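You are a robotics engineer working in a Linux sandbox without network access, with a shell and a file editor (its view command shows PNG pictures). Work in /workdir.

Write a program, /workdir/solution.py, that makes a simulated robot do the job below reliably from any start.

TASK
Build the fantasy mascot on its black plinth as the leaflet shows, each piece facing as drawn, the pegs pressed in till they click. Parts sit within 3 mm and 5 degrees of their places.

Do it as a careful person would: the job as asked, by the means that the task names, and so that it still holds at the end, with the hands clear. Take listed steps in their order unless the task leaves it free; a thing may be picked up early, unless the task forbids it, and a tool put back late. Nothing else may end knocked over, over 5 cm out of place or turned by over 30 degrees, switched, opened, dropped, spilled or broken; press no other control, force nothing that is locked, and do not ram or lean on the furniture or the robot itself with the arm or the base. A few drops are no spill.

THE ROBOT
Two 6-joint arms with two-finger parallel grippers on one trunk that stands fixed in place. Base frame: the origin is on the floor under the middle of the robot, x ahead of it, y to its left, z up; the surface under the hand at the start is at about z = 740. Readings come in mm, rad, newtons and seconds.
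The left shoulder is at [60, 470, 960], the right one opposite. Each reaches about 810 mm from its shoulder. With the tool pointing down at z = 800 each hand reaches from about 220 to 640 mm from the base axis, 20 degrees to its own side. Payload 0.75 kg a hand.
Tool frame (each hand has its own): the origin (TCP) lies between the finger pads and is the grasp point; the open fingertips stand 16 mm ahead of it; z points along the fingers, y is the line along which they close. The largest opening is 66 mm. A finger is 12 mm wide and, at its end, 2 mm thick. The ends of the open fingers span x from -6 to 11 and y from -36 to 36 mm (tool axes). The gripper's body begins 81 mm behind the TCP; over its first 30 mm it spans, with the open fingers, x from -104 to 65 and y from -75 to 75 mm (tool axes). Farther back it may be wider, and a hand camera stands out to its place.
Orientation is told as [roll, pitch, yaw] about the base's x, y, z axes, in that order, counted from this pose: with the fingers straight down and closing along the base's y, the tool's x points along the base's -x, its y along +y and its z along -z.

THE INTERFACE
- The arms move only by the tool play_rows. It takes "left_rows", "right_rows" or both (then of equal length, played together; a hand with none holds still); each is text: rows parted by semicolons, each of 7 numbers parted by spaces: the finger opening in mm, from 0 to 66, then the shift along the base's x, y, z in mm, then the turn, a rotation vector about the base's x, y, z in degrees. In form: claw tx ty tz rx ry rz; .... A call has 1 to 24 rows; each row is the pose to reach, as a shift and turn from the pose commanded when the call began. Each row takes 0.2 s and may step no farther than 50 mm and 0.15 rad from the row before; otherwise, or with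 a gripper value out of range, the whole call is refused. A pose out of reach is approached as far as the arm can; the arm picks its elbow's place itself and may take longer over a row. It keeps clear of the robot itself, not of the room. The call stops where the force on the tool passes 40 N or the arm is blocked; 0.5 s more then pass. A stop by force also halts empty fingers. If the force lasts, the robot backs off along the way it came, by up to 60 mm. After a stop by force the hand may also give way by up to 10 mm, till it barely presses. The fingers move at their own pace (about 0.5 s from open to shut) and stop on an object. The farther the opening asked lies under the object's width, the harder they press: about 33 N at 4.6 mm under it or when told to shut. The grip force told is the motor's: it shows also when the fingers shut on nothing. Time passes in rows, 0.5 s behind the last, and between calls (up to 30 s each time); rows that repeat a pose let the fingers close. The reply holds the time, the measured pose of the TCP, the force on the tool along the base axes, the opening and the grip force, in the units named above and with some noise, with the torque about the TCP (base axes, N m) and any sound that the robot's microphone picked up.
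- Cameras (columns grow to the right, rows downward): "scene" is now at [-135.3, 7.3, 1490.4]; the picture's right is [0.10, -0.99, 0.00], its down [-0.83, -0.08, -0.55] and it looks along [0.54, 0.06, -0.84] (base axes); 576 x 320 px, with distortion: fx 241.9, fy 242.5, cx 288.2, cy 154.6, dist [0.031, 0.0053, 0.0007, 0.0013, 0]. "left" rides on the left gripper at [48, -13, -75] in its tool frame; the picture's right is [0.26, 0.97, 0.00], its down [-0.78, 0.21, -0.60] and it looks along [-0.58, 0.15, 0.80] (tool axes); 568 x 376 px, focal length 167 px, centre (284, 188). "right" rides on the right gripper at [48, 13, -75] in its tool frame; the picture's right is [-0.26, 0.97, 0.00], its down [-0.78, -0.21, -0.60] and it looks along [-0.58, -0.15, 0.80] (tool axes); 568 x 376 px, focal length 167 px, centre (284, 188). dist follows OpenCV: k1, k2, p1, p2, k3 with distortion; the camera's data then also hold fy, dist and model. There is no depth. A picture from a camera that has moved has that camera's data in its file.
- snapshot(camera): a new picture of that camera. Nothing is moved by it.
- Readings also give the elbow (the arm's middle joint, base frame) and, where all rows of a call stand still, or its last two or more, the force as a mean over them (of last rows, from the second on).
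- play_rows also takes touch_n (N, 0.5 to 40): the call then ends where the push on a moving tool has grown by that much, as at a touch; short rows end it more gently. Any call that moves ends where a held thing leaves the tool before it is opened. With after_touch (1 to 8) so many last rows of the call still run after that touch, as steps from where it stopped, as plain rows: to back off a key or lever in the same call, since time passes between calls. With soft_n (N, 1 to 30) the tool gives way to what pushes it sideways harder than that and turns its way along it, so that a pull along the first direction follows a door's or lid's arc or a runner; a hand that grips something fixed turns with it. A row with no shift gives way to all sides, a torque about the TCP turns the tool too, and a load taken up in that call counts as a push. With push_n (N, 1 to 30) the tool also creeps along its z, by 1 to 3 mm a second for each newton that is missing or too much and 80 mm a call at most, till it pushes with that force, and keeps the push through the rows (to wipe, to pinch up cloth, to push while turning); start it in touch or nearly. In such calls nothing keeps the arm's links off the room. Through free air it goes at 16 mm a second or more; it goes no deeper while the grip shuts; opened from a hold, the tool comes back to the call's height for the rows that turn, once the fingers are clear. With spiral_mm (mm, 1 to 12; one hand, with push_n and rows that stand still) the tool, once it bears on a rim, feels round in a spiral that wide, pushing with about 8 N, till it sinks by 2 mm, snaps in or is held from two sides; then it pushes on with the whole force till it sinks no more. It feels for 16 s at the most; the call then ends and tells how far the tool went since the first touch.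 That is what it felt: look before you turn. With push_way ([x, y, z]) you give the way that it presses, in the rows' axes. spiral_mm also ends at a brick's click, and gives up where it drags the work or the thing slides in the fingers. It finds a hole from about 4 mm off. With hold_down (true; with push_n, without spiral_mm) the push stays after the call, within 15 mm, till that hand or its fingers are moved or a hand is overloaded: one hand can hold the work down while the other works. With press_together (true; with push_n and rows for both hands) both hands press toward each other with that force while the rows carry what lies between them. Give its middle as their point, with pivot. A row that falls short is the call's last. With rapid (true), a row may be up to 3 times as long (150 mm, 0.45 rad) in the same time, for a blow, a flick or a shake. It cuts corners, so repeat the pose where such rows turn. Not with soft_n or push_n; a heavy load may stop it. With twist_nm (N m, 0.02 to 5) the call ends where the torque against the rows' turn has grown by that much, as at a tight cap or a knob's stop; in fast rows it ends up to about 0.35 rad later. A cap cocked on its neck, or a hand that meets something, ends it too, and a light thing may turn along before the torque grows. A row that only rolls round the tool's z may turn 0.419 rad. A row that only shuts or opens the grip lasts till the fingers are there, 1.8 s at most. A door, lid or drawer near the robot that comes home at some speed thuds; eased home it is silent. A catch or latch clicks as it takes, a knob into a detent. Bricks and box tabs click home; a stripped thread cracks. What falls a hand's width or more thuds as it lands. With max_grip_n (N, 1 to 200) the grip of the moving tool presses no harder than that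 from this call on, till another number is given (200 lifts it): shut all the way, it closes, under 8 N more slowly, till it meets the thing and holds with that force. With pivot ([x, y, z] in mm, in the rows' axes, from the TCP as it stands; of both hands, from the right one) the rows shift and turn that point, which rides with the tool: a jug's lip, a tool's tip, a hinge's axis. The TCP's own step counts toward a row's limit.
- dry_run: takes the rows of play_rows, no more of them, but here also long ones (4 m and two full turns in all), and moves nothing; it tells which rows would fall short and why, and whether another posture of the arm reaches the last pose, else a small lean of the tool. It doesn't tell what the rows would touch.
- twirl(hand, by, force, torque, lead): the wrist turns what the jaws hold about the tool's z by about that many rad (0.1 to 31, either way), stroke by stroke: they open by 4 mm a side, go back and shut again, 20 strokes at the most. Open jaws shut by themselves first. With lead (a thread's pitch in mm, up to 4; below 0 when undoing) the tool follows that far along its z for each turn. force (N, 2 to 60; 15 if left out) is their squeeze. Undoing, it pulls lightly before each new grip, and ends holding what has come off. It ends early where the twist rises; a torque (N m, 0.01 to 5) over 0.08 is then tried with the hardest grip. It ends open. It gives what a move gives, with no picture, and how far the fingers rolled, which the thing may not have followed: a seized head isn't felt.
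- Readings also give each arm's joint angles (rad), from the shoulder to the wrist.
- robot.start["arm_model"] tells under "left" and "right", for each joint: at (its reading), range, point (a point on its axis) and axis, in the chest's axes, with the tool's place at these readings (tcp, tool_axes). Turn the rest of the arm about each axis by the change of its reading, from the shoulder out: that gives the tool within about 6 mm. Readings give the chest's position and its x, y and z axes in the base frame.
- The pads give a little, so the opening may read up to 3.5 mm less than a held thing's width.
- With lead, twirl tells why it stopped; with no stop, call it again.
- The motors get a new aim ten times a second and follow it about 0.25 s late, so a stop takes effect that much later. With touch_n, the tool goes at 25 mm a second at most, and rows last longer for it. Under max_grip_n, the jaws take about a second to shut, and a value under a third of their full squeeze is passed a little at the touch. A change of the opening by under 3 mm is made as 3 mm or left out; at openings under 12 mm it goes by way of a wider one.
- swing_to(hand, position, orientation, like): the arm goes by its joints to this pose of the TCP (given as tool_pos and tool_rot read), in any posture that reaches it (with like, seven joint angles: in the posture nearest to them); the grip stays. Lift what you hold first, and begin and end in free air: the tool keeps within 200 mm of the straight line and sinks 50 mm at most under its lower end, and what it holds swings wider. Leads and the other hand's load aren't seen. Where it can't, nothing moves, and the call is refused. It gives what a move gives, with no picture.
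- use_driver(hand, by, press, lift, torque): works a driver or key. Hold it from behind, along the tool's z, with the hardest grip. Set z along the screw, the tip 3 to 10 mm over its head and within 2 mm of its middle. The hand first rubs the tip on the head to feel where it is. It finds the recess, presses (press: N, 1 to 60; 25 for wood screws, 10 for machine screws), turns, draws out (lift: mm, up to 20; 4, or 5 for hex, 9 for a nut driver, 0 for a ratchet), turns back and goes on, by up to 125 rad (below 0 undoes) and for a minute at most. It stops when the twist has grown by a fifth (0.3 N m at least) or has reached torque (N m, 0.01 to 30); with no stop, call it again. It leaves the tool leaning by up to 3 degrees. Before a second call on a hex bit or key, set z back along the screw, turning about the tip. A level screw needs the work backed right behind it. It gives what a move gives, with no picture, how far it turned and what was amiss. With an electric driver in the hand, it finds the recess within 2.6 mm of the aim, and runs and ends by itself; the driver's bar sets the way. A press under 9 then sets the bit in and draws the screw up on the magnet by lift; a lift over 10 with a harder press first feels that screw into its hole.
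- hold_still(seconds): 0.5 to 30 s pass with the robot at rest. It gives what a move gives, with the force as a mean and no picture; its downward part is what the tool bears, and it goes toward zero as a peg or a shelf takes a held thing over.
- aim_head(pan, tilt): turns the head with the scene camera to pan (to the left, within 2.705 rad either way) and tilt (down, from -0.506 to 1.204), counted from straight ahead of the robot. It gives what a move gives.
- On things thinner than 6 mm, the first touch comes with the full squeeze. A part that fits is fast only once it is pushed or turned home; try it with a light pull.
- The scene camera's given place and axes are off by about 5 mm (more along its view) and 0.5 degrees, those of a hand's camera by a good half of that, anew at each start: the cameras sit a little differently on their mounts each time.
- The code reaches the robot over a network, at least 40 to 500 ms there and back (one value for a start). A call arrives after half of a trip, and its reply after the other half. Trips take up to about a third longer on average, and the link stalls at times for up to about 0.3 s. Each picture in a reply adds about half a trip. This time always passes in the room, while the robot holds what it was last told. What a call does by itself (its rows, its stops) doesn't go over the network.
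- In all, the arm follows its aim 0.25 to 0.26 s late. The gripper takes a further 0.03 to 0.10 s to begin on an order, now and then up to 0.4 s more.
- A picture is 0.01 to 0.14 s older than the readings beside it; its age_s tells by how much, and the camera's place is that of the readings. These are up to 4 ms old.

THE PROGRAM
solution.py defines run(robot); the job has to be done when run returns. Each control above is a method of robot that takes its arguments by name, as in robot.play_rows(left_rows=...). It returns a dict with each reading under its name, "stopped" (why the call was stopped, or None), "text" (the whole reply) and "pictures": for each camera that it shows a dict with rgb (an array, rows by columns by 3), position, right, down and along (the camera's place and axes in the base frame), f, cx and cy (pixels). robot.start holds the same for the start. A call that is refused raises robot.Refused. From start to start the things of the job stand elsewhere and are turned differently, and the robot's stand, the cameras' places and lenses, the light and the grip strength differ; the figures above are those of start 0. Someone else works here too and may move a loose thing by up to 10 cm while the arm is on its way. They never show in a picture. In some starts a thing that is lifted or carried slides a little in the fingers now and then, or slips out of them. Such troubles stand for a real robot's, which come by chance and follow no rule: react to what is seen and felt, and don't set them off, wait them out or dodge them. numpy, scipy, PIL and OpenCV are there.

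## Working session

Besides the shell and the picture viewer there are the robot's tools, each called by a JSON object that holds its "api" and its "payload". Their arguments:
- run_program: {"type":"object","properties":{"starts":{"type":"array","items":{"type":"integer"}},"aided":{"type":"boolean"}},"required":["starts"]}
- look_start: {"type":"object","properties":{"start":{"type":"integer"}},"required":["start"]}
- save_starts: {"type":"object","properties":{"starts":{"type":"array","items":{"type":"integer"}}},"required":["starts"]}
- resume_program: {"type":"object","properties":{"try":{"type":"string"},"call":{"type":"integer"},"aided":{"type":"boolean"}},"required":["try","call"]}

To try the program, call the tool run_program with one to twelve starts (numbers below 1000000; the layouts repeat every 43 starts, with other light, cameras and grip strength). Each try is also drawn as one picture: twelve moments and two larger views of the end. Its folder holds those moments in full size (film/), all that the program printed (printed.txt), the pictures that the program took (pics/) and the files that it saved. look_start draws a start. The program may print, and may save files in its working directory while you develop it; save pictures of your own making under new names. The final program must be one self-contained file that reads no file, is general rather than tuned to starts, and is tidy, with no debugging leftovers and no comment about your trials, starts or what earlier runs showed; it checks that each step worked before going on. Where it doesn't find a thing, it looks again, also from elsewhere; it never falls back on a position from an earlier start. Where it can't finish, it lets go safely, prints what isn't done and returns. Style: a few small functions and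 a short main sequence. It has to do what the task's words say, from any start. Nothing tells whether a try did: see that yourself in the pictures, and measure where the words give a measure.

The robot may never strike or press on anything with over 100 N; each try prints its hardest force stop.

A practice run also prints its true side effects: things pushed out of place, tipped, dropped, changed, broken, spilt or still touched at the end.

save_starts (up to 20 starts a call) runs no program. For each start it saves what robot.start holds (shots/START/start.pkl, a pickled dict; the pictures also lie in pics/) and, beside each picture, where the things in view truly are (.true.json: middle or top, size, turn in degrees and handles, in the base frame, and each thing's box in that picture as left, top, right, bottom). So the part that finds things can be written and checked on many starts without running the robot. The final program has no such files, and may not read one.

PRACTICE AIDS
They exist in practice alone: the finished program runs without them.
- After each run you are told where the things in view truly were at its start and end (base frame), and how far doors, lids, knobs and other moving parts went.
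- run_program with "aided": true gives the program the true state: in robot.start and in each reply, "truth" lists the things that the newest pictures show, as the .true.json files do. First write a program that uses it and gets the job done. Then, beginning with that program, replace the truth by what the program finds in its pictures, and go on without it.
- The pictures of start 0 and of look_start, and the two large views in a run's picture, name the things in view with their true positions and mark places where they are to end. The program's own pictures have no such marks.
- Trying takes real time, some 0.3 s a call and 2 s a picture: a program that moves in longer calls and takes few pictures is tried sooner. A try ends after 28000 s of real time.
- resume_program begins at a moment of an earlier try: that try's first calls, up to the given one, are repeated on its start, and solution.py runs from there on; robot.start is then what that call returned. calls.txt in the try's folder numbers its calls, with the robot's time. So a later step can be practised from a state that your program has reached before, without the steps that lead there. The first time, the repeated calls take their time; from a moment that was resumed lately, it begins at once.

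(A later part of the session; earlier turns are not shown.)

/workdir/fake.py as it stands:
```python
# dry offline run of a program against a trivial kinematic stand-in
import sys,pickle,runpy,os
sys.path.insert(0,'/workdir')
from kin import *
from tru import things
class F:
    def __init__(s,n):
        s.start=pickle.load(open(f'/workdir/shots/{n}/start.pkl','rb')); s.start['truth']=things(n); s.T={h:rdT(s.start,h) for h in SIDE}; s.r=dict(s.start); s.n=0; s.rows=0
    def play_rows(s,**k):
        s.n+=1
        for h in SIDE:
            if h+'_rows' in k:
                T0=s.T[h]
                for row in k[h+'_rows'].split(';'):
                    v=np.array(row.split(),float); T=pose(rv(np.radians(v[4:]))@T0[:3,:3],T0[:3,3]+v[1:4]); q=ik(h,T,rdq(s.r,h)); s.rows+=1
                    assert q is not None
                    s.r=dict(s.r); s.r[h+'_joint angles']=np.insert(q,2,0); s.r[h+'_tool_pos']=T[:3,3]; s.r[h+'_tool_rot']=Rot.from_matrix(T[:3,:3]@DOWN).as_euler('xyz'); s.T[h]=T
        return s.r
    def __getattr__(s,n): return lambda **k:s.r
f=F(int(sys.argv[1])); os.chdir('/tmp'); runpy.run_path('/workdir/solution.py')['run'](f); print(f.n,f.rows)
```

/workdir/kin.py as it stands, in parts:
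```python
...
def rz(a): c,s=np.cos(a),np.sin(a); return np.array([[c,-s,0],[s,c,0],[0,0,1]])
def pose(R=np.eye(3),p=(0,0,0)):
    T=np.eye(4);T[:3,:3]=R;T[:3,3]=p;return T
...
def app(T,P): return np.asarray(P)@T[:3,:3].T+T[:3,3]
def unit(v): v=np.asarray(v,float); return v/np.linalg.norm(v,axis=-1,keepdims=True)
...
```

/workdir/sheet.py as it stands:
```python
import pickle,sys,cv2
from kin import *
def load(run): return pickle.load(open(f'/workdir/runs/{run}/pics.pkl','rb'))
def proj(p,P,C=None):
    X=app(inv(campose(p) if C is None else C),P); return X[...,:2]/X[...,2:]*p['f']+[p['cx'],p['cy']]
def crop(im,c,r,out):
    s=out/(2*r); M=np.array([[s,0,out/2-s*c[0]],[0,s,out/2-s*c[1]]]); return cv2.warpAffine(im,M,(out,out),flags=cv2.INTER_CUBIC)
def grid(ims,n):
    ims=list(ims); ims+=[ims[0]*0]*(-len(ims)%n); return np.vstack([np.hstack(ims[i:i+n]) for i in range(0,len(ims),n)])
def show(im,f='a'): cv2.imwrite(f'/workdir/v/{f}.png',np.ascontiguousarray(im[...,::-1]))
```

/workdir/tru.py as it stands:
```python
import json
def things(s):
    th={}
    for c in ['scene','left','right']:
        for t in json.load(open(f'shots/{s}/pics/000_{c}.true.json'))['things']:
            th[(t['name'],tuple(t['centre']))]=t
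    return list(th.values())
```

View /workdir/v/a.png

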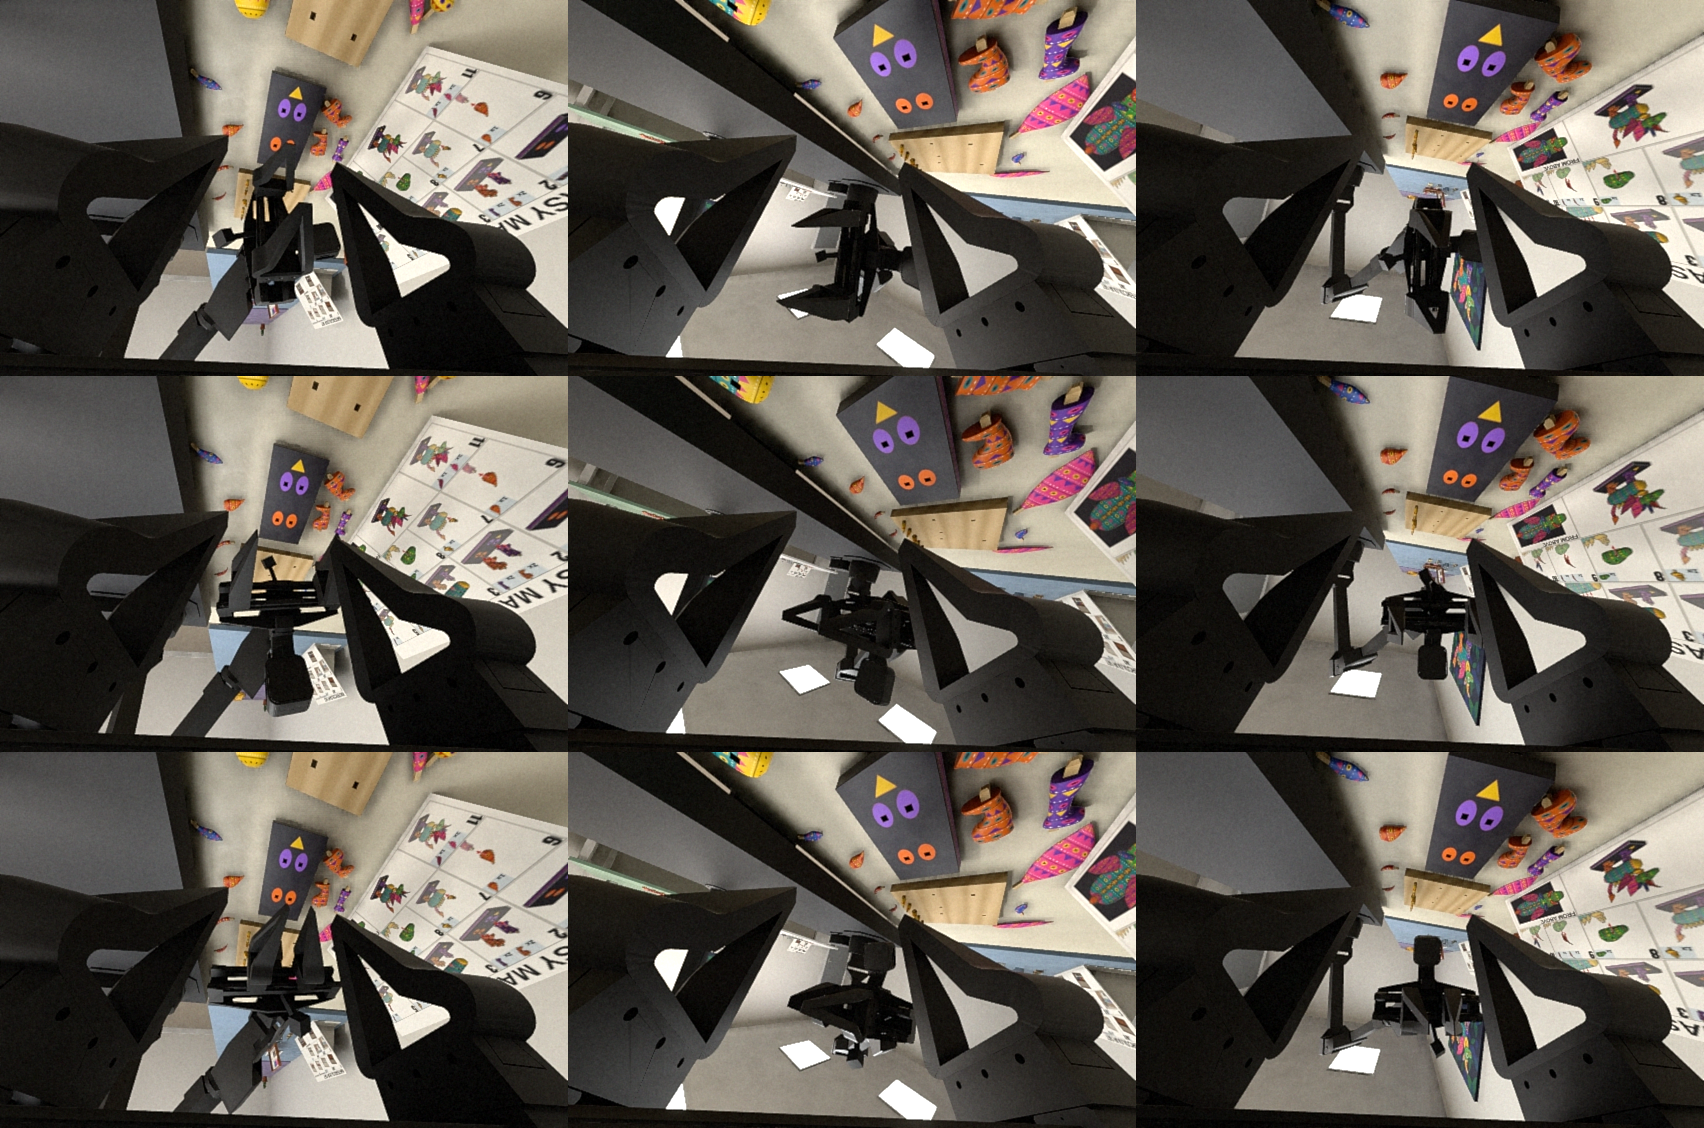

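```bash
cd /workdir
cat > data.py <<'E'
from sheet import *
RUNS=['008_start0','008_start4','009_start8','009_start17']
_c={}
def views(run):
    if run not in _c:
        P=[p for p in load(run) if p['cam']!='scene' and p['tag'] and p['tag'][:4] not in('hand','open')];S=pickle.load(open(f'/workdir/runs/{run}/sfm.pkl','rb'))
        for p,C in zip(P,S['C']): p['C']=C; p['fm']=S['fm'][p['cam']]
        _c[run]=P
    return _c[run]
def truth(run,tag):
    for t in pickle.load(open(f'/workdir/runs/{run}/truth.pkl','rb')):
        if t['name']+'@%d,%d'%tuple(t['centre'][:2])==tag: return t
def ortho(p,T,half,s):
    g=(np.arange(int(2*half*s))+.5)/s-half; X=app(T,np.dstack(np.broadcast_arrays(g[None],-g[:,None],0)))
    uv=(proj(p,X,p['C'])-.5).astype(np.float32); return cv2.remap(p['rgb'],uv[...,0],uv[...,1],cv2.INTER_CUBIC)
E
python3 - <<'E'
from data import *
ims=[]
for run,tag in [(1,'front leg@551,231'),(0,'big hind leg@445,363'),(1,'ruffed neck@543,60'),(1,'curved tail@433,314'),(1,'left wing@503,-513'),(1,'mascot head@302,348'),(2,'tail flame@254,-117'),(0,'left horn@592,-444'),(2,'right horn@216,-367'),(2,'right ear@529,-395'),(3,'left ear@314,160'),(3,'right wing@321,-243')]:
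    run=RUNS[run];t=truth(run,tag);c=np.array(t['centre']);L=[p for p in views(run) if p['tag']==tag]
    p=max(L,key=lambda p:unit(p['C'][:3,3]-c)[2]+(proj(p,c,p['C'])[1]>55))
    half=60 if max(t['size'])>65 else 40;s=230/half
    im=ortho(p,pose(rz(np.radians(t['yaw'])),c),half,s)
    for k in range(-half,half+1,10):
        for j in range(-half,half+1,10): cv2.circle(im,(int(230+k*s),int(230+j*s)),3 if k==j==0 else 1,(0,0,0),-1)
    cv2.putText(im,'%s t%d'%(tag,t['tilt']),(5,16),0,.55,(0,0,0),1);ims.append(im)
show(grid(ims,4))
E
```

```text
(no output)
```

View /workdir/v/a.png

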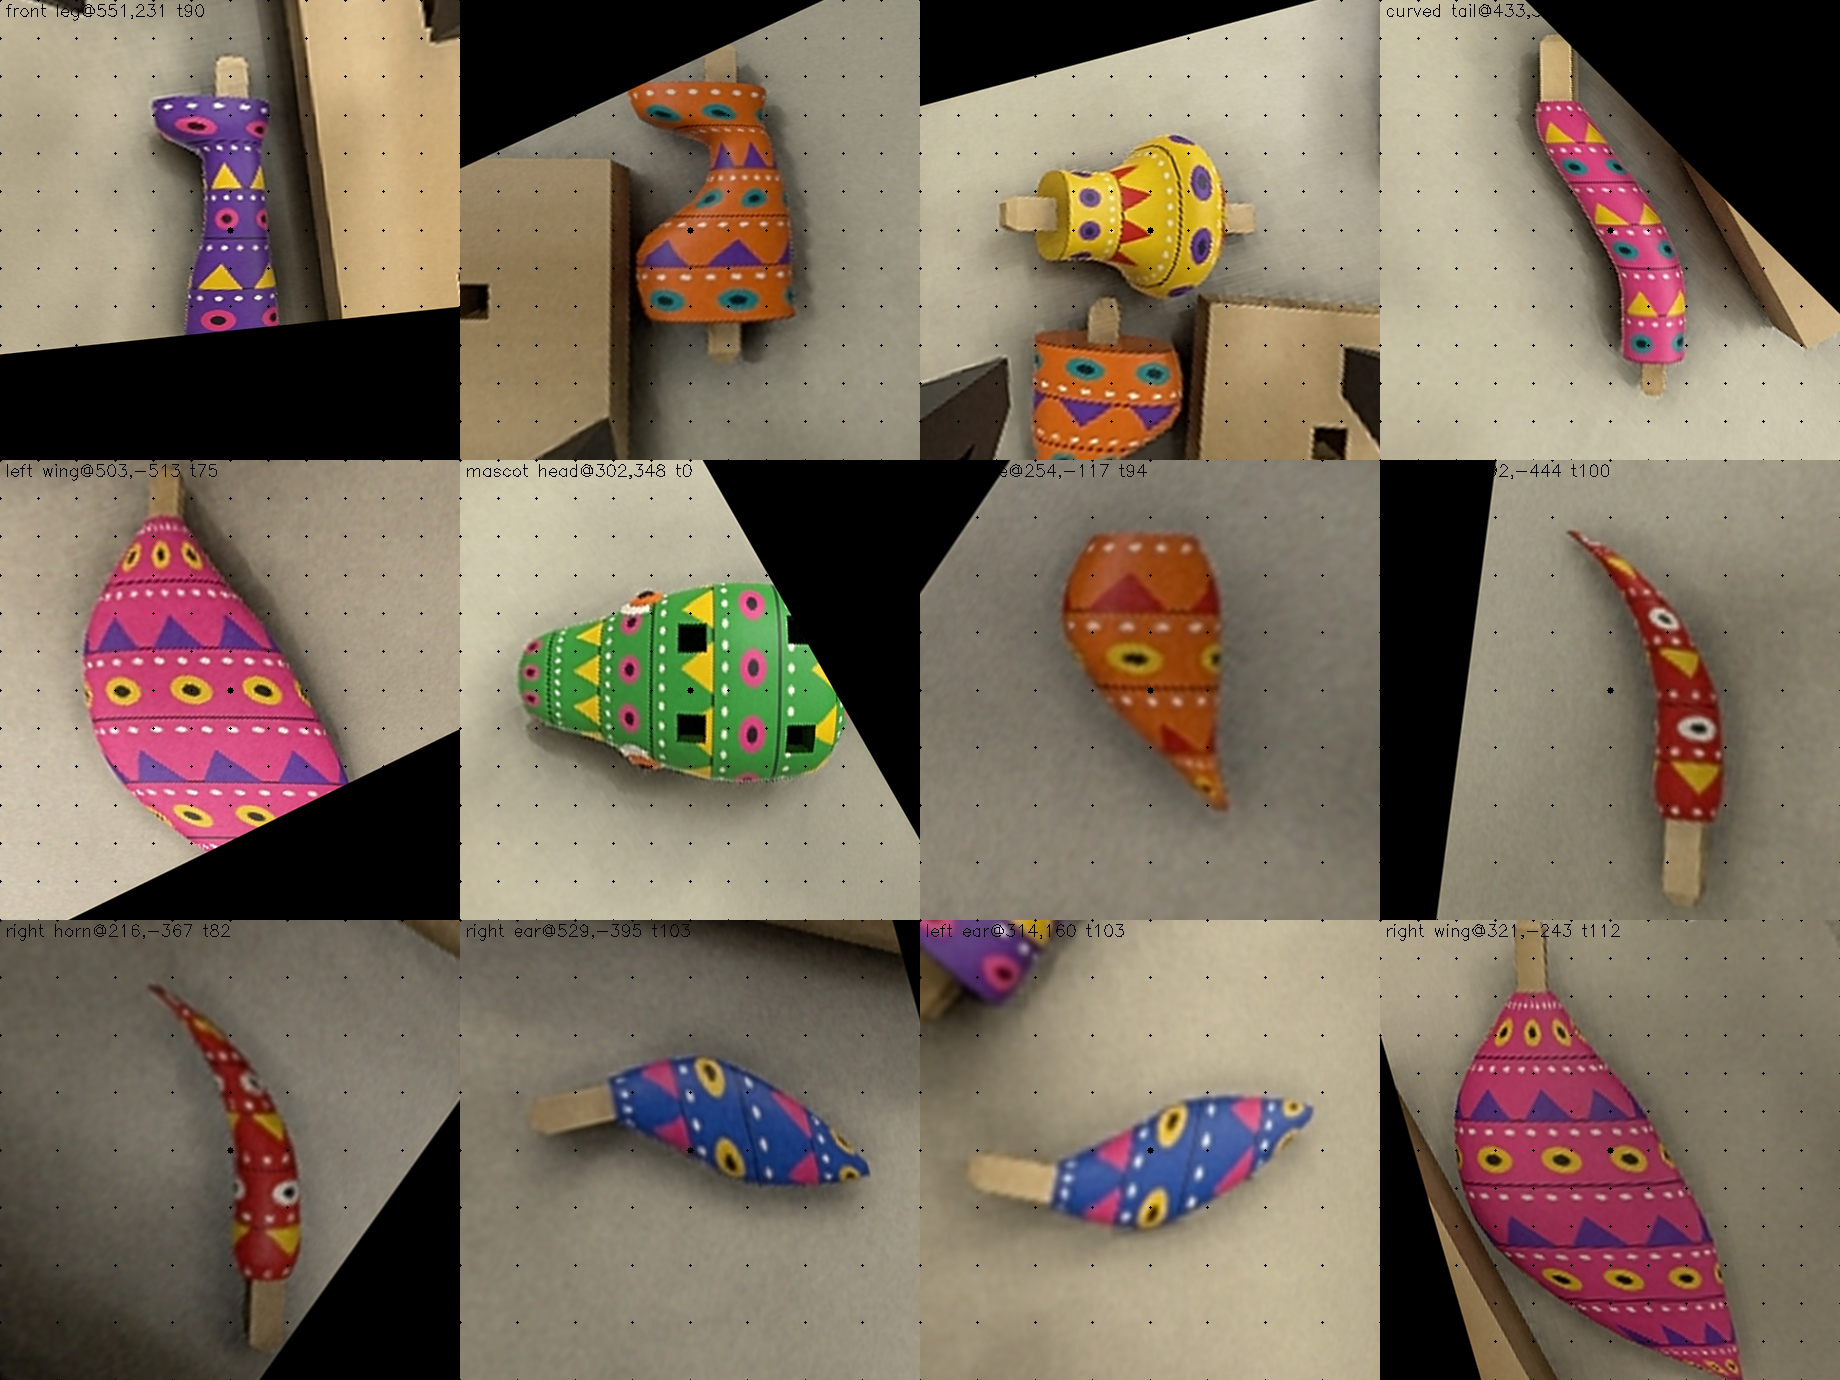

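```bash
cd /workdir; cat > mb.py <<'E'
# model building: parametric lofts, splat renderer, joint fit
from data import *
from scipy.interpolate import CubicSpline
import copy
F=np.float32
COL=dict(purple=(90,40,150),pink=(215,50,130),yellow=(230,185,30),orange=(220,100,30),teal=(25,130,140),red=(180,30,30),blue=(35,60,160),green=(50,140,50),white=(220,220,205),black=(30,28,35),wood=(195,165,120),hole=(14,12,10))
PAT=dict(dot=.15,dr=.04,du=.07,ey=.56,ev=.2,eu=.27,pv=.1,pu=.13,apex=.42,base=.93,tw=.42,line=.97,lw=.03)
def pattern(v,u,m):
    k=np.floor(v);y=v-k;x=u%1-.5;eye=(k+m['par'])%2==0;base,ring,tri=m['col'];P=PAT
    out=np.zeros(y.shape+(3,),F)+COL[base]
    if m.get('plain'): return out
    if 'caps' in m: out[k<=0]=COL[m['caps'][0]]; out[k>=m['bands']-1]=COL[m['caps'][1]]
    out[((y-P['dot'])/P['dr'])**2+(((u*3+P.get('dph',0))%1-.5)/3/P['du'])**2<1]=COL['white']
    out[eye&(((y-P['ey'])/P['ev'])**2+(x/P['eu'])**2<1)]=COL[ring]
    out[eye&(((y-P['ey'])/P['pv'])**2+(x/P['pu'])**2<1)]=COL['black']
    out[~eye&(y<P['base'])&(np.abs(x)<P['tw']*(y-P['apex'])/(P['base']-P['apex']))]=COL[tri]
    out[np.abs(y-P['line'])<P['lw']]=COL['black']
    return out
def surf(m,s,th):
    K=m['prof'].shape[1];t=np.arccos(np.clip(1-2*s,-1,1))/np.pi if m.get('long') else s
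    cx,cy,a,b=CubicSpline(np.linspace(0,1,K),m['prof'],axis=1)(t);a=np.maximum(a,.05);b=np.maximum(b,.05)
    c,n=np.cos(th),np.sin(th);e=m['e'];k=(np.abs(c)**e+np.abs(n)**e)**(-1/e)
    if m.get('su'): c=np.sign(c)*np.abs(c)**(2/e);n=np.sign(n)*np.abs(n)**(2/e);k=1
    X=np.stack(np.broadcast_arrays(cx+a*c*k,cy+b*n*k,s*m['H']),-1)
    return X[...,[2,0,1]]-[m['H']/2,0,0] if m.get('long') else X
def quads(G):
    return ((G[1:,1:]+G[:-1,:-1]+G[1:,:-1]+G[:-1,1:])/4).reshape(-1,3),.5*np.cross(G[:-1,1:]-G[1:,:-1],G[1:,1:]-G[:-1,:-1]).reshape(-1,3)
def layout(m,d):
    t=np.linspace(0,1,200);s=(1-np.cos(np.pi*t))/2;G=surf(m,s[:,None],np.linspace(0,2*np.pi,17)[None])
    L=np.r_[0,np.cumsum(np.linalg.norm(np.diff(G,axis=0),axis=2).max(1))];r=m['prof'][2:].max()
    return np.interp(np.linspace(0,L[-1],int(L[-1]/d)+2),L,s),int(6.6*r/d)+6
def cloud(m,d,lay=None,colour=True):
    s,n=lay or layout(m,d);u=np.linspace(0,1,n+1);th=2*np.pi*(u+m['ph']/m['rep'])
    G=surf(m,s[:,None],th[None]);P,N=quads(G);Ps=[P];Ns=[N];Cs=[]
    if colour:
        sf=np.interp((np.arange(3*(len(s)-1))+.5)/3,np.arange(len(s)),s);uf=(np.arange(3*n)+.5)/(3*n)
        V,U=np.broadcast_arrays(sf[:,None]*m['bands'],uf[None]*m['rep']);T=pattern(V,U,m)
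        if m.get('holes'):
            X=surf(m,sf[:,None],2*np.pi*(uf+m['ph']/m['rep'])[None])
            for hx,hy,w in m['holes']: T[(np.maximum(abs(X[...,0]-hx),abs(X[...,1]-hy))<w/2)&(X[...,2]>m['prof'][1].mean())]=COL['hole']
        Cs=[cv2.resize(T,(n,len(s)-1),interpolation=cv2.INTER_AREA).reshape(-1,3)]
    def add(G,c): P,N=quads(G);Ps.append(P);Ns.append(N);Cs.append(np.zeros((len(P),3))+COL[c])
    k=np.linspace(0,1,n//7+2)[:,None,None]
    add(G[0].mean(0)+k*(G[0]-G[0].mean(0)),m['col'][0]);add(G[-1].mean(0)+k[::-1]*(G[-1]-G[-1].mean(0)),m['col'][0])
    for j,(x,y,L,w) in enumerate(m['pegs']):
        nn=int(7/d)+1;a=np.linspace(-1,1,nn+1)[:-1];o=np.ones(nn);sq=np.r_[np.c_[a,-o],np.c_[o,a],np.c_[-a,o],np.c_[-o,-a],[[-1,-1]]]
        z=np.r_[np.linspace(0,L-2,int((20 if j==0 else 10)/d)+2),L-1,np.full(nn//2+2,L)];r=np.r_[np.full(len(z)-nn//2-3,w/2),w/2-.5,np.linspace(w/2-1,0,nn//2+2)]
        G=np.dstack([r[:,None,None]*sq+[x,y],np.broadcast_to((m['H']+z if j else -z)[:,None],(len(z),len(sq)))]);add(G if j else G[::-1],'wood')
    return np.vstack(Ps).astype(F),np.vstack(Ns).astype(F),np.vstack(Cs).astype(F) if colour else None
import scipy.sparse as sp
def splat(X,N,f,c,shape):
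    h,w=shape;z=np.maximum(X[:,2],1);area=-(X*N).sum(1)*f*f/z**3;u=X[:,0]/z*f+c[0];v=X[:,1]/z*f+c[1]
    i=np.flatnonzero((area>0)&(X[:,2]>10)&(u>0)&(u<w-1)&(v>0)&(v<h-1));u,v,z,area=u[i],v[i],z[i],area[i]
    k=(v+.5).astype(int)*w+(u+.5).astype(int);zb=np.full(h*w,1e9,F);np.minimum.at(zb,k,z);g=z<zb[k]+5+3*z/f
    i,u,v,area=i[g],u[g],v[g],area[g];u0=u.astype(int);v0=v.astype(int);a=(u-u0).astype(F);b=(v-v0).astype(F);k=v0*w+u0
    W=np.stack([(1-a)*(1-b),a*(1-b),(1-a)*b,a*b],1)*area[:,None]
    return sp.csc_matrix((W.ravel(),(k[:,None]+[0,1,w,w+1]).ravel(),np.arange(len(i)+1)*4),(h*w,len(i))),i
def blur(a,s): return cv2.GaussianBlur(a,(0,0),s,borderType=cv2.BORDER_REPLICATE)
def prep(p):
    if 'I' not in p:
        I=p['rgb'].astype(F);mx=I.max(2);sat=(mx-I.min(2))/(mx+1);g=(sat<.25)&(mx>90)&(mx<245);g[200:]=False
        w=np.median(I[g],0) if g.sum()>500 else np.array([170,165,145.]);p['gain']=(w.mean()/w*[1.05,1.03,.92]).astype(F);p['I']=True
    I=p['rgb']*p['gain'];dark=cv2.morphologyEx((I.max(2)<70).astype(np.uint8),cv2.MORPH_OPEN,np.ones((3,3)))&(cv2.erode(p['fm'],np.ones((5,5)))==0)
    return I,(1-cv2.dilate(dark,np.ones((5,5)))).astype(F)
def compare(p,cl,Tc,sc,flows=None,dbg=False):
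    """cl in part frame, Tc part in camera; returns weighted residuals and Jacobian (6 pose + flows)"""
    I,M=prep(p);P,N,C=cl;R=Tc[:3,:3].astype(F);X=P@R.T+Tc[:3,3].astype(F);f=p['f']/sc;c=np.array([p['cx'],p['cy']])/sc-.5
    if sc>1: I=cv2.resize(I,None,fx=1/sc,fy=1/sc,interpolation=cv2.INTER_AREA);M=cv2.resize(M,None,fx=1/sc,fy=1/sc,interpolation=cv2.INTER_AREA)
    uv=X[::7,:2]/np.maximum(X[::7,2:],10)*f+c;lo=np.maximum(uv.min(0).astype(int)-7,0);hi=np.minimum(uv.max(0).astype(int)+8,I.shape[1::-1])
    if (hi-lo).min()<8: return None
    I=I[lo[1]:hi[1],lo[0]:hi[0]];M=M[lo[1]:hi[1],lo[0]:hi[0]].copy();M[:2]=M[-2:]=0;M[:,:2]=M[:,-2:]=0;c=c-lo;h,w=M.shape
    S,i=splat(X,N@R.T,f,c,(h,w))
    if len(i)<20: return None
    acc=(S@np.c_[C[i],np.ones(len(i),F),X[i,2]]).reshape(h,w,5).astype(F);al=np.minimum(acc[...,3],1)
    al[cv2.erode((al>.3).astype(np.uint8),np.ones((3,3)))>0]=1
    A=acc[...,:3]*(al/(acc[...,3]+1e-6))[...,None];wz=blur(acc[...,3],1.5)+1e-9;Z=np.maximum(blur(acc[...,4],1.5)/wz,10)
    mx=I.max(2);wb=(cv2.dilate(al,np.ones((3,3)))<.05)*(.01+np.exp(-((mx-I.min(2))/(mx+10)/.35)**2)).astype(F)*(M+.01)
    B=(blur(I*wb[...,None],1.5)+.01*blur(I*wb[...,None],5))/(blur(wb,1.5)+.01*blur(wb,5)+1e-12)[...,None]
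    A=blur(A,.7);al=blur(al,.7);I=blur(I,.7);Bk=(1-al)[...,None]*B;M=cv2.erode(M,np.ones((3,3)))
    s=blur(((I-Bk)*A).sum(2)*M*al,3)/(blur((A*A).sum(2)*M*al,3)+1e-3);s0=np.median(s[al*M>.5]) if (al*M>.5).any() else 1;s=np.clip(s,.4*s0,2*s0)
    pred=s[...,None]*A+Bk;nrm=blur(pred.mean(2),2)+20;r=(I-pred)/nrm[...,None]
    G=.5*(pred+I);gx=cv2.Sobel(G,-1,1,0,ksize=1)/2/nrm[...,None];gy=cv2.Sobel(G,-1,0,1,ksize=1)/2/nrm[...,None]
    e=blur((r*r).sum(2),1);y,x=np.nonzero((al>.03)&(M>.9))
    if len(y)<15: return None
    e=e[y,x];med=np.median(e);W=np.sqrt(1/(1+e/(3*med))/med)*.35
    z=Z[y,x];Xp=np.c_[(x-c[0])/f*z,(y-c[1])/f*z,z];g3=np.stack([gx[y,x],gy[y,x],-(gx[y,x]*Xp[:,:1]+gy[y,x]*Xp[:,1:2])/z[:,None]],2)*(f/z*W)[:,None,None]
    go=g3@R;Xo=(Xp-Tc[:3,3])@R;J=[go,np.cross(Xo[:,None],go)]
    if flows is not None:
        fl=(S@flows[i].reshape(len(i),-1)).reshape(h,w,-1).astype(F);k=3*flows.shape[2]
        fl=np.dstack([blur(np.ascontiguousarray(fl[...,a:a+120]),1) for a in range(0,k,120)])[y,x]/(blur(acc[...,3],1)[y,x,None]+1e-6)
        J.append(go@fl.reshape(len(y),3,-1))
    J=-np.concatenate(J,2).reshape(3*len(y),-1);rr=(r[y,x]*W[:,None]).ravel()
    if dbg: return I,pred,r
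    return J.T@J,J.T@rr,np.sqrt(e.mean()),len(y)
def ex(d): return pose(rv(d[3:6]),d[:3])
def dl(T): return np.r_[T[:3,3],lg(T[:3,:3])]
def adj(T):
    R,t=T[:3,:3],T[:3,3];return np.block([[R,np.cross(t,R.T).T],[np.zeros((3,3)),R]])
def mirror(m):
    m=copy.deepcopy(m);m['prof'][1]*=-1;m['ph']=m.get('ph2',m['ph']);return m
def getp(m): return np.r_[m['prof'].ravel(),m['H'],m['e'],m['ph'],np.ravel(m['pegs'])]
def setp(m,x):
    m=dict(m);n=m['prof'].size;m['prof']=x[:n].reshape(4,-1).copy();m['H'],m['e'],m['ph']=x[n:n+3];m['pegs']=x[n+3:].reshape(-1,4).tolist();return m
def free(m,fixed=()):
    K=m['prof'].shape[1];f=np.ones((4,K),bool)
    if m.get('long'): f[0]=False; f[1,K//2]=False
    elif m.get('mir'): f[:2,0]=False
    else: f[1]=False; f[0,0]=bool(len(m['pegs']))
    pg=np.zeros((len(m['pegs']),4),bool);pg[:,2:]=True;pg[1:,0]=True
    return np.flatnonzero(np.r_[f.ravel(),True,'e' not in fixed,not m.get('plain'),pg.ravel()])
def joint(m,insts,scales,shape=True,fixed=(),sig=(.5,.003),smooth=1.,verbose=True):
    """insts: dict(T=part in world, views=[p..], mir=bool, d={view index: pose delta in part frame})"""
    for sc in scales:
        x=getp(m);fr=free(m,fixed) if shape else np.array([],int);ns=len(fr);n=ns+6*len(insts);H=np.zeros((n,n));g=np.zeros(n);back=[];errs=[];cache={}
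        for a,it in enumerate(insts):
            get=(lambda mm:mirror(mm)) if it.get('mir') else (lambda mm:mm)
            for v,p in enumerate(it['views']):
                T0=inv(p['C'])@it['T'];dv=it.setdefault('d',{}).get(v,np.zeros(6));Tc=T0@ex(dv)
                zc=max(app(Tc,[0,0,0 if m.get('long') else m['H']/2])[2],40);s2=sc*(2 if m['H']>150 and zc<130 and sc<2 else 1);lv=np.round(2*np.log2(zc/167*s2*.6));key=(lv,bool(it.get('mir')))
                if key not in cache:
                    d=2**(lv/2);lay=layout(m,d);cl=cloud(get(m),d,lay);fl=None
                    if shape:
                        fl=np.zeros(cl[0].shape+(ns,),F)
                        for j,k in enumerate(fr): y=x.copy();y[k]+=.01;fl[...,j]=(cloud(get(setp(m,y)),d,lay,False)[0]-cl[0])*100
                    cache[key]=cl,fl
                o=compare(p,cache[key][0],Tc,s2,cache[key][1])
                if o is None: continue
                Hv,gv,e,cnt=o;errs.append(e);it.setdefault('err',{})[v]=e;Ad=adj(T0);Pw=Ad.T@np.diag([sig[0]**-2]*3+[sig[1]**-2]*3)@Ad;Pw/=1+dv@Pw@dv/20
                ix=np.r_[ns+6*a+np.arange(6),np.arange(ns)].astype(int);Vi=np.linalg.inv(Hv[:6,:6]+Pw);b=gv[:6]-Pw@dv
                H[np.ix_(ix,ix)]+=Hv-Hv[:,:6]@Vi@Hv[:6];g[ix]+=gv-Hv[:,:6]@Vi@b;back.append((it,v,dv,Vi,b,Hv[:6],ix))
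        if shape:
            K=m['prof'].shape[1];D=np.kron(np.eye(4),np.diff(np.eye(K),3,axis=0));D=np.c_[D,np.zeros((len(D),len(x)-4*K))]*smooth
            H[:ns,:ns]+=D[:,fr].T@D[:,fr]+np.eye(ns)*2;g[:ns]-=D[:,fr].T@(D@x)
        d=np.linalg.solve(H+1e-3*np.eye(n),g)
        x[fr]+=np.clip(d[:ns],-2,2);m.update(setp(m,x))
        for a,it in enumerate(insts): it['T']=it['T']@ex(d[ns+6*a:][:6])
        for it,v,dv,Vi,b,Hx,ix in back: it['d'][v]=dv+Vi@(b-Hx@d[ix])
        if verbose: print('%d:%.3f/%.2f'%(sc,np.median(errs),np.abs(d[:ns]).max() if shape else 0),end=' ',flush=True)
    return np.mean(errs) if errs else 9
def bbox(m):
    P=cloud(m,.5,colour=False)[0];return P.min(0),P.max(0)
def unwrap(m,insts,h=260,w=360):
    acc=np.zeros((h,w,3));ws=np.zeros((h,w))
    for it in insts:
        mm=mirror(m) if it.get('mir') else m
        G=surf(mm,np.linspace(0,1,h+1)[:,None],2*np.pi*(np.linspace(0,1,w+1)+mm['ph']/mm['rep'])[None]);P,N=quads(G)
        for v,p in enumerate(it['views']):
            Tc=inv(p['C'])@it['T']@ex(it['d'].get(v,np.zeros(6)));X=app(Tc,P);cs=np.maximum(-(unit(X)*(unit(N)@Tc[:3,:3].T)).sum(1),0);I,M=prep(p)
            uv=(X[:,:2]/np.maximum(X[:,2:],1)*p['f']+[p['cx']-.5,p['cy']-.5]).reshape(h,w,2).astype(F)
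            wt=((cs*100/np.maximum(X[:,2],30))**4).reshape(h,w)*cv2.remap(cv2.erode(M,np.ones((3,3)),borderValue=0),uv[...,0],uv[...,1],1)
            acc+=cv2.remap(I,uv[...,0],uv[...,1],cv2.INTER_CUBIC)*wt[...,None];ws+=wt
    return np.clip(acc/(ws[...,None]+1e-4),0,255).astype(np.uint8)[::-1]
def overlay(m,it,v,size=260):
    p=it['views'][v];Tc=inv(p['C'])@it['T']@ex(it['d'].get(v,np.zeros(6)));o=compare(p,cloud(mirror(m) if it.get('mir') else m,.3 if m['H']<100 else .4),Tc,1,dbg=True)
    if o is None: return [np.zeros((size,size,3),np.uint8)]*2
    h,w=o[0].shape[:2];return [crop(np.clip(a,0,255).astype(np.uint8),(w/2,h/2),max(h,w)/2,size) for a in o[:2]]
E
cat > seed.py <<'E'
from mb import *
def M(H,z,cx,cy,a,b,K,bands,rep,par,col,pegs,**k):
    t=np.linspace(0,1,K);s=(1-np.cos(np.pi*t))/2 if k.get('long') else t
    return dict(H=H,prof=np.array([np.interp(s*H,z,np.broadcast_to(v,len(z))) for v in(cx,cy,a,b)]),e=2.,ph=0.,bands=bands,rep=rep,par=par,col=col,pegs=pegs,plain=True,**k)
MS={
'front leg':M(62,[0,6,15,35,55,62],[-5,-5.5,0,0,0,0],0,[14,15.5,8,8.5,11.5,12],[8,9,7,7.5,9,9],13,5,4,0,('purple','pink','yellow'),[[0,0,11,8],[0,0,9,8]]),
'big hind leg':M(62,[0,6,15,25,40,50,62],[-6,-6,4,7,0,-1,-1],0,[17,18,8,10,20,21,19],[9,10,7,7.5,10,10,9],13,5,5,0,('orange','teal','purple'),[[0,0,11,8],[0,0,9,8]]),
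'ruffed neck':M(38,[0,6,13,20,28,38],0,0,[9,15,19,15,11,11],[10,16,21,16,11,11],13,4,8,1,('yellow','purple','red'),[[0,0,20,8],[0,0,10,8]]),
'curved tail':M(68,[0,10,25,40,55,68],[0,3,12,21,25,26],0,[6,8,8,8.5,8.5,8],[6,8,9,9,9,8],11,6,4,1,('pink','teal','yellow'),[[0,0,17,8],[26,0,8,6]]),
'tail flame':M(48,[0,12,25,38,48],[0,-1,2,9,14],0,[9,13.5,11.5,5,.5],[7,8,7,3.5,.5],11,4,5,1,('orange','yellow','red'),[]),
'back spine':M(30,[0,8,18,30],[0,1,4,10],0,[5,7.5,5,.5],[4,4.5,3.5,.5],9,3,4,0,('yellow','blue','red'),[[0,0,14,6]]),
'horn':M(49,[0,10,25,38,49],[0,1,5,12,21],[0,-.5,-3,-8,-14],[5,5.8,5,3,.5],[5,5.8,5,3,.5],9,6,3,1,('red','white','yellow'),[[0,0,14,6]],mir=True),
'ear':M(40,[0,10,20,30,40],[0,1,4,8,12],[0,-2,-6,-13,-21],[4,4.5,4,3,.5],[4,8,9,7,1],9,4,5,1,('blue','yellow','pink'),[[0,0,13,6]],mir=True),
'wing':M(94,[0,10,25,45,65,80,94],[0,0,3,9,21,33,47],[0,-1,-4,-11,-21,-29,-37],[5,12,23,31,29,17,.5],[4,4,4,4,4,3,.5],13,7,10,0,('pink','yellow','purple'),[[0,0,17,7]],mir=True),
'mascot head':M(87,[0,3,10,25,45,62,78,84,87],0,[-6,-6,-6,-4,-1,0,0,0,0],[2,8,12,16,23,25,21,13,3],[2,7,11,14,20,21.5,18,11,3],15,6,10,0,('green','pink','yellow'),[],long=True),
'mascot body':M(170,[0,4,15,40,85,130,155,166,170],0,0,[3,13,23,28,29,27,21,12,3],[3,15,26,32,33,31,24,14,3],15,9,12,1,('teal','yellow','pink'),[],long=True),
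}
def instances(name):
    out=[]
    for run in RUNS:
        for t in pickle.load(open(f'/workdir/runs/{run}/truth.pkl','rb')):
            if t['name'].endswith(name):
                tag=t['name']+'@%d,%d'%tuple(t['centre'][:2]);L=[p for p in views(run) if p['tag']==tag]
                if run=='008_start0' and ('body' in name or 'spine' in name): continue
                if len(L)>=10: out.append(dict(t=t,tag=tag,run=run,views=L,mir=t['name'].startswith('right')))
    return out
def cands(m,it):
    t=it['t'];lo,hi=bbox(mirror(m) if it['mir'] else m);tl=np.radians(t['tilt']);out=[]
    for el in np.radians([0] if t['tilt']<10 else np.arange(-80,81,20)):
        k=np.cos(tl)/np.cos(el)
        if abs(k)>1: continue
        for sg in(1,-1)[:1+(t['tilt']>=10)]:
            R=rz(np.radians(t['yaw']))@ry(el)@rx(sg*np.arccos(k)*(t['tilt']>=10));out.append(pose(R,np.array(t['centre'])-R@(lo+hi)/2))
    return out
def store(name,m,insts): pickle.dump((m,[{k:v for k,v in it.items() if k!='views'} for it in insts]),open(f'/workdir/models/{name}.pkl','wb'))
def fetch(name):
    m,insts=pickle.load(open(f'/workdir/models/{name}.pkl','rb'))
    for it in insts: it['views']=[p for p in views(it['run']) if p['tag']==it['tag']]
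    return m,insts
if __name__=='__main__':
    for name in list(MS)[int(sys.argv[1])::2]:
        m=MS[name];insts=instances(name)[:5]
        for it in insts:
            best=[]
            for T in cands(m,it):
                j=dict(T=T,views=it['views'][::3],mir=it['mir']);e=joint(m,[j],[4,2,2,2],False,sig=(.1,.001),verbose=False);best.append((e,j['T']))
            it['T']=min(best,key=lambda a:a[0])[1]
        print(name,len(insts),end=' ');joint(m,insts,[4,2,2,2],False,verbose=False);joint(m,insts,[2]*6,fixed='e');lo,hi=bbox(m);print((hi-lo).round(1),insts[0]['t']['size'],[(it['t']['tilt'],int(np.degrees(np.arccos(it['T'][2,2])))) for it in insts])
        store(name,m,insts)
E
mkdir -p models; export OMP_NUM_THREADS=1 OPENBLAS_NUM_THREADS=1; time (python3 seed.py 0 > /tmp/s4.txt 2>&1 & python3 seed.py 1 > /tmp/s0.txt 2>&1; wait); cat /tmp/s4.txt /tmp/s0.txt
```

```text
front leg 5 2:0.449/1.32 2:0.445/0.71 2:0.440/0.53 2:0.438/0.43 2:0.436/0.40 2:0.434/0.38 [32.3 15.7 82.4] [32.0, 18.0, 82.0] [(90, 91), (90, 89), (90, 90), (90, 89), (90, 89)]
ruffed neck 3 2:0.363/1.33 2:0.359/0.94 2:0.354/0.81 2:0.353/0.71 2:0.350/0.60 2:0.348/0.51 [37.6 36.4 62.5] [38.0, 42.0, 68.0] [(59, 47), (59, 43), (59, 55)]
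tail flame 2 2:0.248/0.98 2:0.240/0.60 2:0.237/0.32 2:0.236/0.24 2:0.234/0.20 2:0.234/0.16 [31.4 18.1 48.3] [31.0, 16.0, 48.0] [(94, 90), (94, 91)]
horn 5 2:0.374/1.83 2:0.364/1.36 2:0.357/1.02 2:0.355/0.76 2:0.353/0.58 2:0.347/0.45 [26.7 21.5 60.2] [27.0, 20.0, 63.0] [(100, 94), (82, 72), (100, 169), (100, 101), (82, 92)]
wing 5 2:0.325/1.04 2:0.323/0.72 2:0.321/0.62 2:0.320/0.52 2:0.319/0.40 2:0.318/0.36 [ 71.1  38.  113.3] [75.0, 41.0, 111.0] [(89, 91), (75, 74), (75, 76), (75, 72), (112, 109)]
mascot body 1 2:0.721/2.80 2:0.720/1.50 2:0.715/1.17 2:0.710/1.05 2:0.707/0.98 2:0.705/0.93 [162.4  54.4  66.3] [170.0, 58.0, 66.0] [(0, 5)]
big hind leg 5 2:0.443/1.13 2:0.441/0.68 2:0.438/0.59 2:0.435/0.51 2:0.434/0.42 2:0.433/0.39 [44.1 21.6 82.6] [43.0, 20.0, 82.0] [(89, 91), (89, 87), (89, 88), (89, 88), (89, 92)]
curved tail 3 2:0.414/0.90 2:0.408/0.59 2:0.407/0.48 2:0.405/0.46 2:0.401/0.45 2:0.400/0.42 [38.2 18.  91.4] [38.0, 18.0, 92.0] [(93, 91), (65, 60), (93, 89)]
back spine 2 2:0.238/1.06 2:0.234/0.85 2:0.236/0.82 2:0.238/0.70 2:0.241/0.62 2:0.242/0.60 [20.8  9.7 37.4] [18.0, 9.0, 44.0] [(1, 7), (1, 6)]
ear 4 2:0.394/1.93 2:0.399/1.77 2:0.393/1.63 2:0.380/1.52 2:0.356/1.32 2:0.350/1.12 [15.7 26.6 46.8] [16.0, 27.0, 53.0] [(103, 85), (103, 141), (103, 152), (103, 133)]
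mascot head 2 2:0.560/1.53 2:0.559/0.58 2:0.559/0.30 2:0.558/0.26 2:0.558/0.24 2:0.558/0.21 [86.3 50.1 44.4] [87.0, 50.0, 43.0] [(0, 17), (0, 11)]
real	2m31.268s
user	3m59.686s
sys	0m2.588s
```

```bash
cd /workdir; cat > unw.py <<'E'
from seed import *
ims=[]
for name in (sys.argv[1:] or MS):
    m,insts=fetch(name);u=unwrap(m,[it for it in insts if not it['mir']][:3],230,370);cv2.putText(u,name,(3,14),0,.5,(255,255,255),1);ims.append(np.hstack([u,overlay(m,insts[0],3,230)[1]]))
show(grid(ims,3))
E
python3 unw.py
```

```text
Traceback (most recent call last):
  File "/workdir/unw.py", line 4, in <module>
    m,insts=fetch(name);u=unwrap(m,[it for it in insts if not it['mir']][:3],230,370);cv2.putText(u,name,(3,14),0,.5,(255,255,255),1);ims.append(np.hstack([u,overlay(m,insts[0],3,230)[1]]))
                                                                                      ~~~~~~~~~~~^^^^^^^^^^^^^^^^^^^^^^^^^^^^^^^^^^^^
cv2.error: OpenCV(4.12.0) :-1: error: (-5:Bad argument) in function 'putText'
> Overload resolution failed:
>  - Layout of the output array img is incompatible with cv::Mat
>  - Expected Ptr<cv::UMat> for argument 'img'
```

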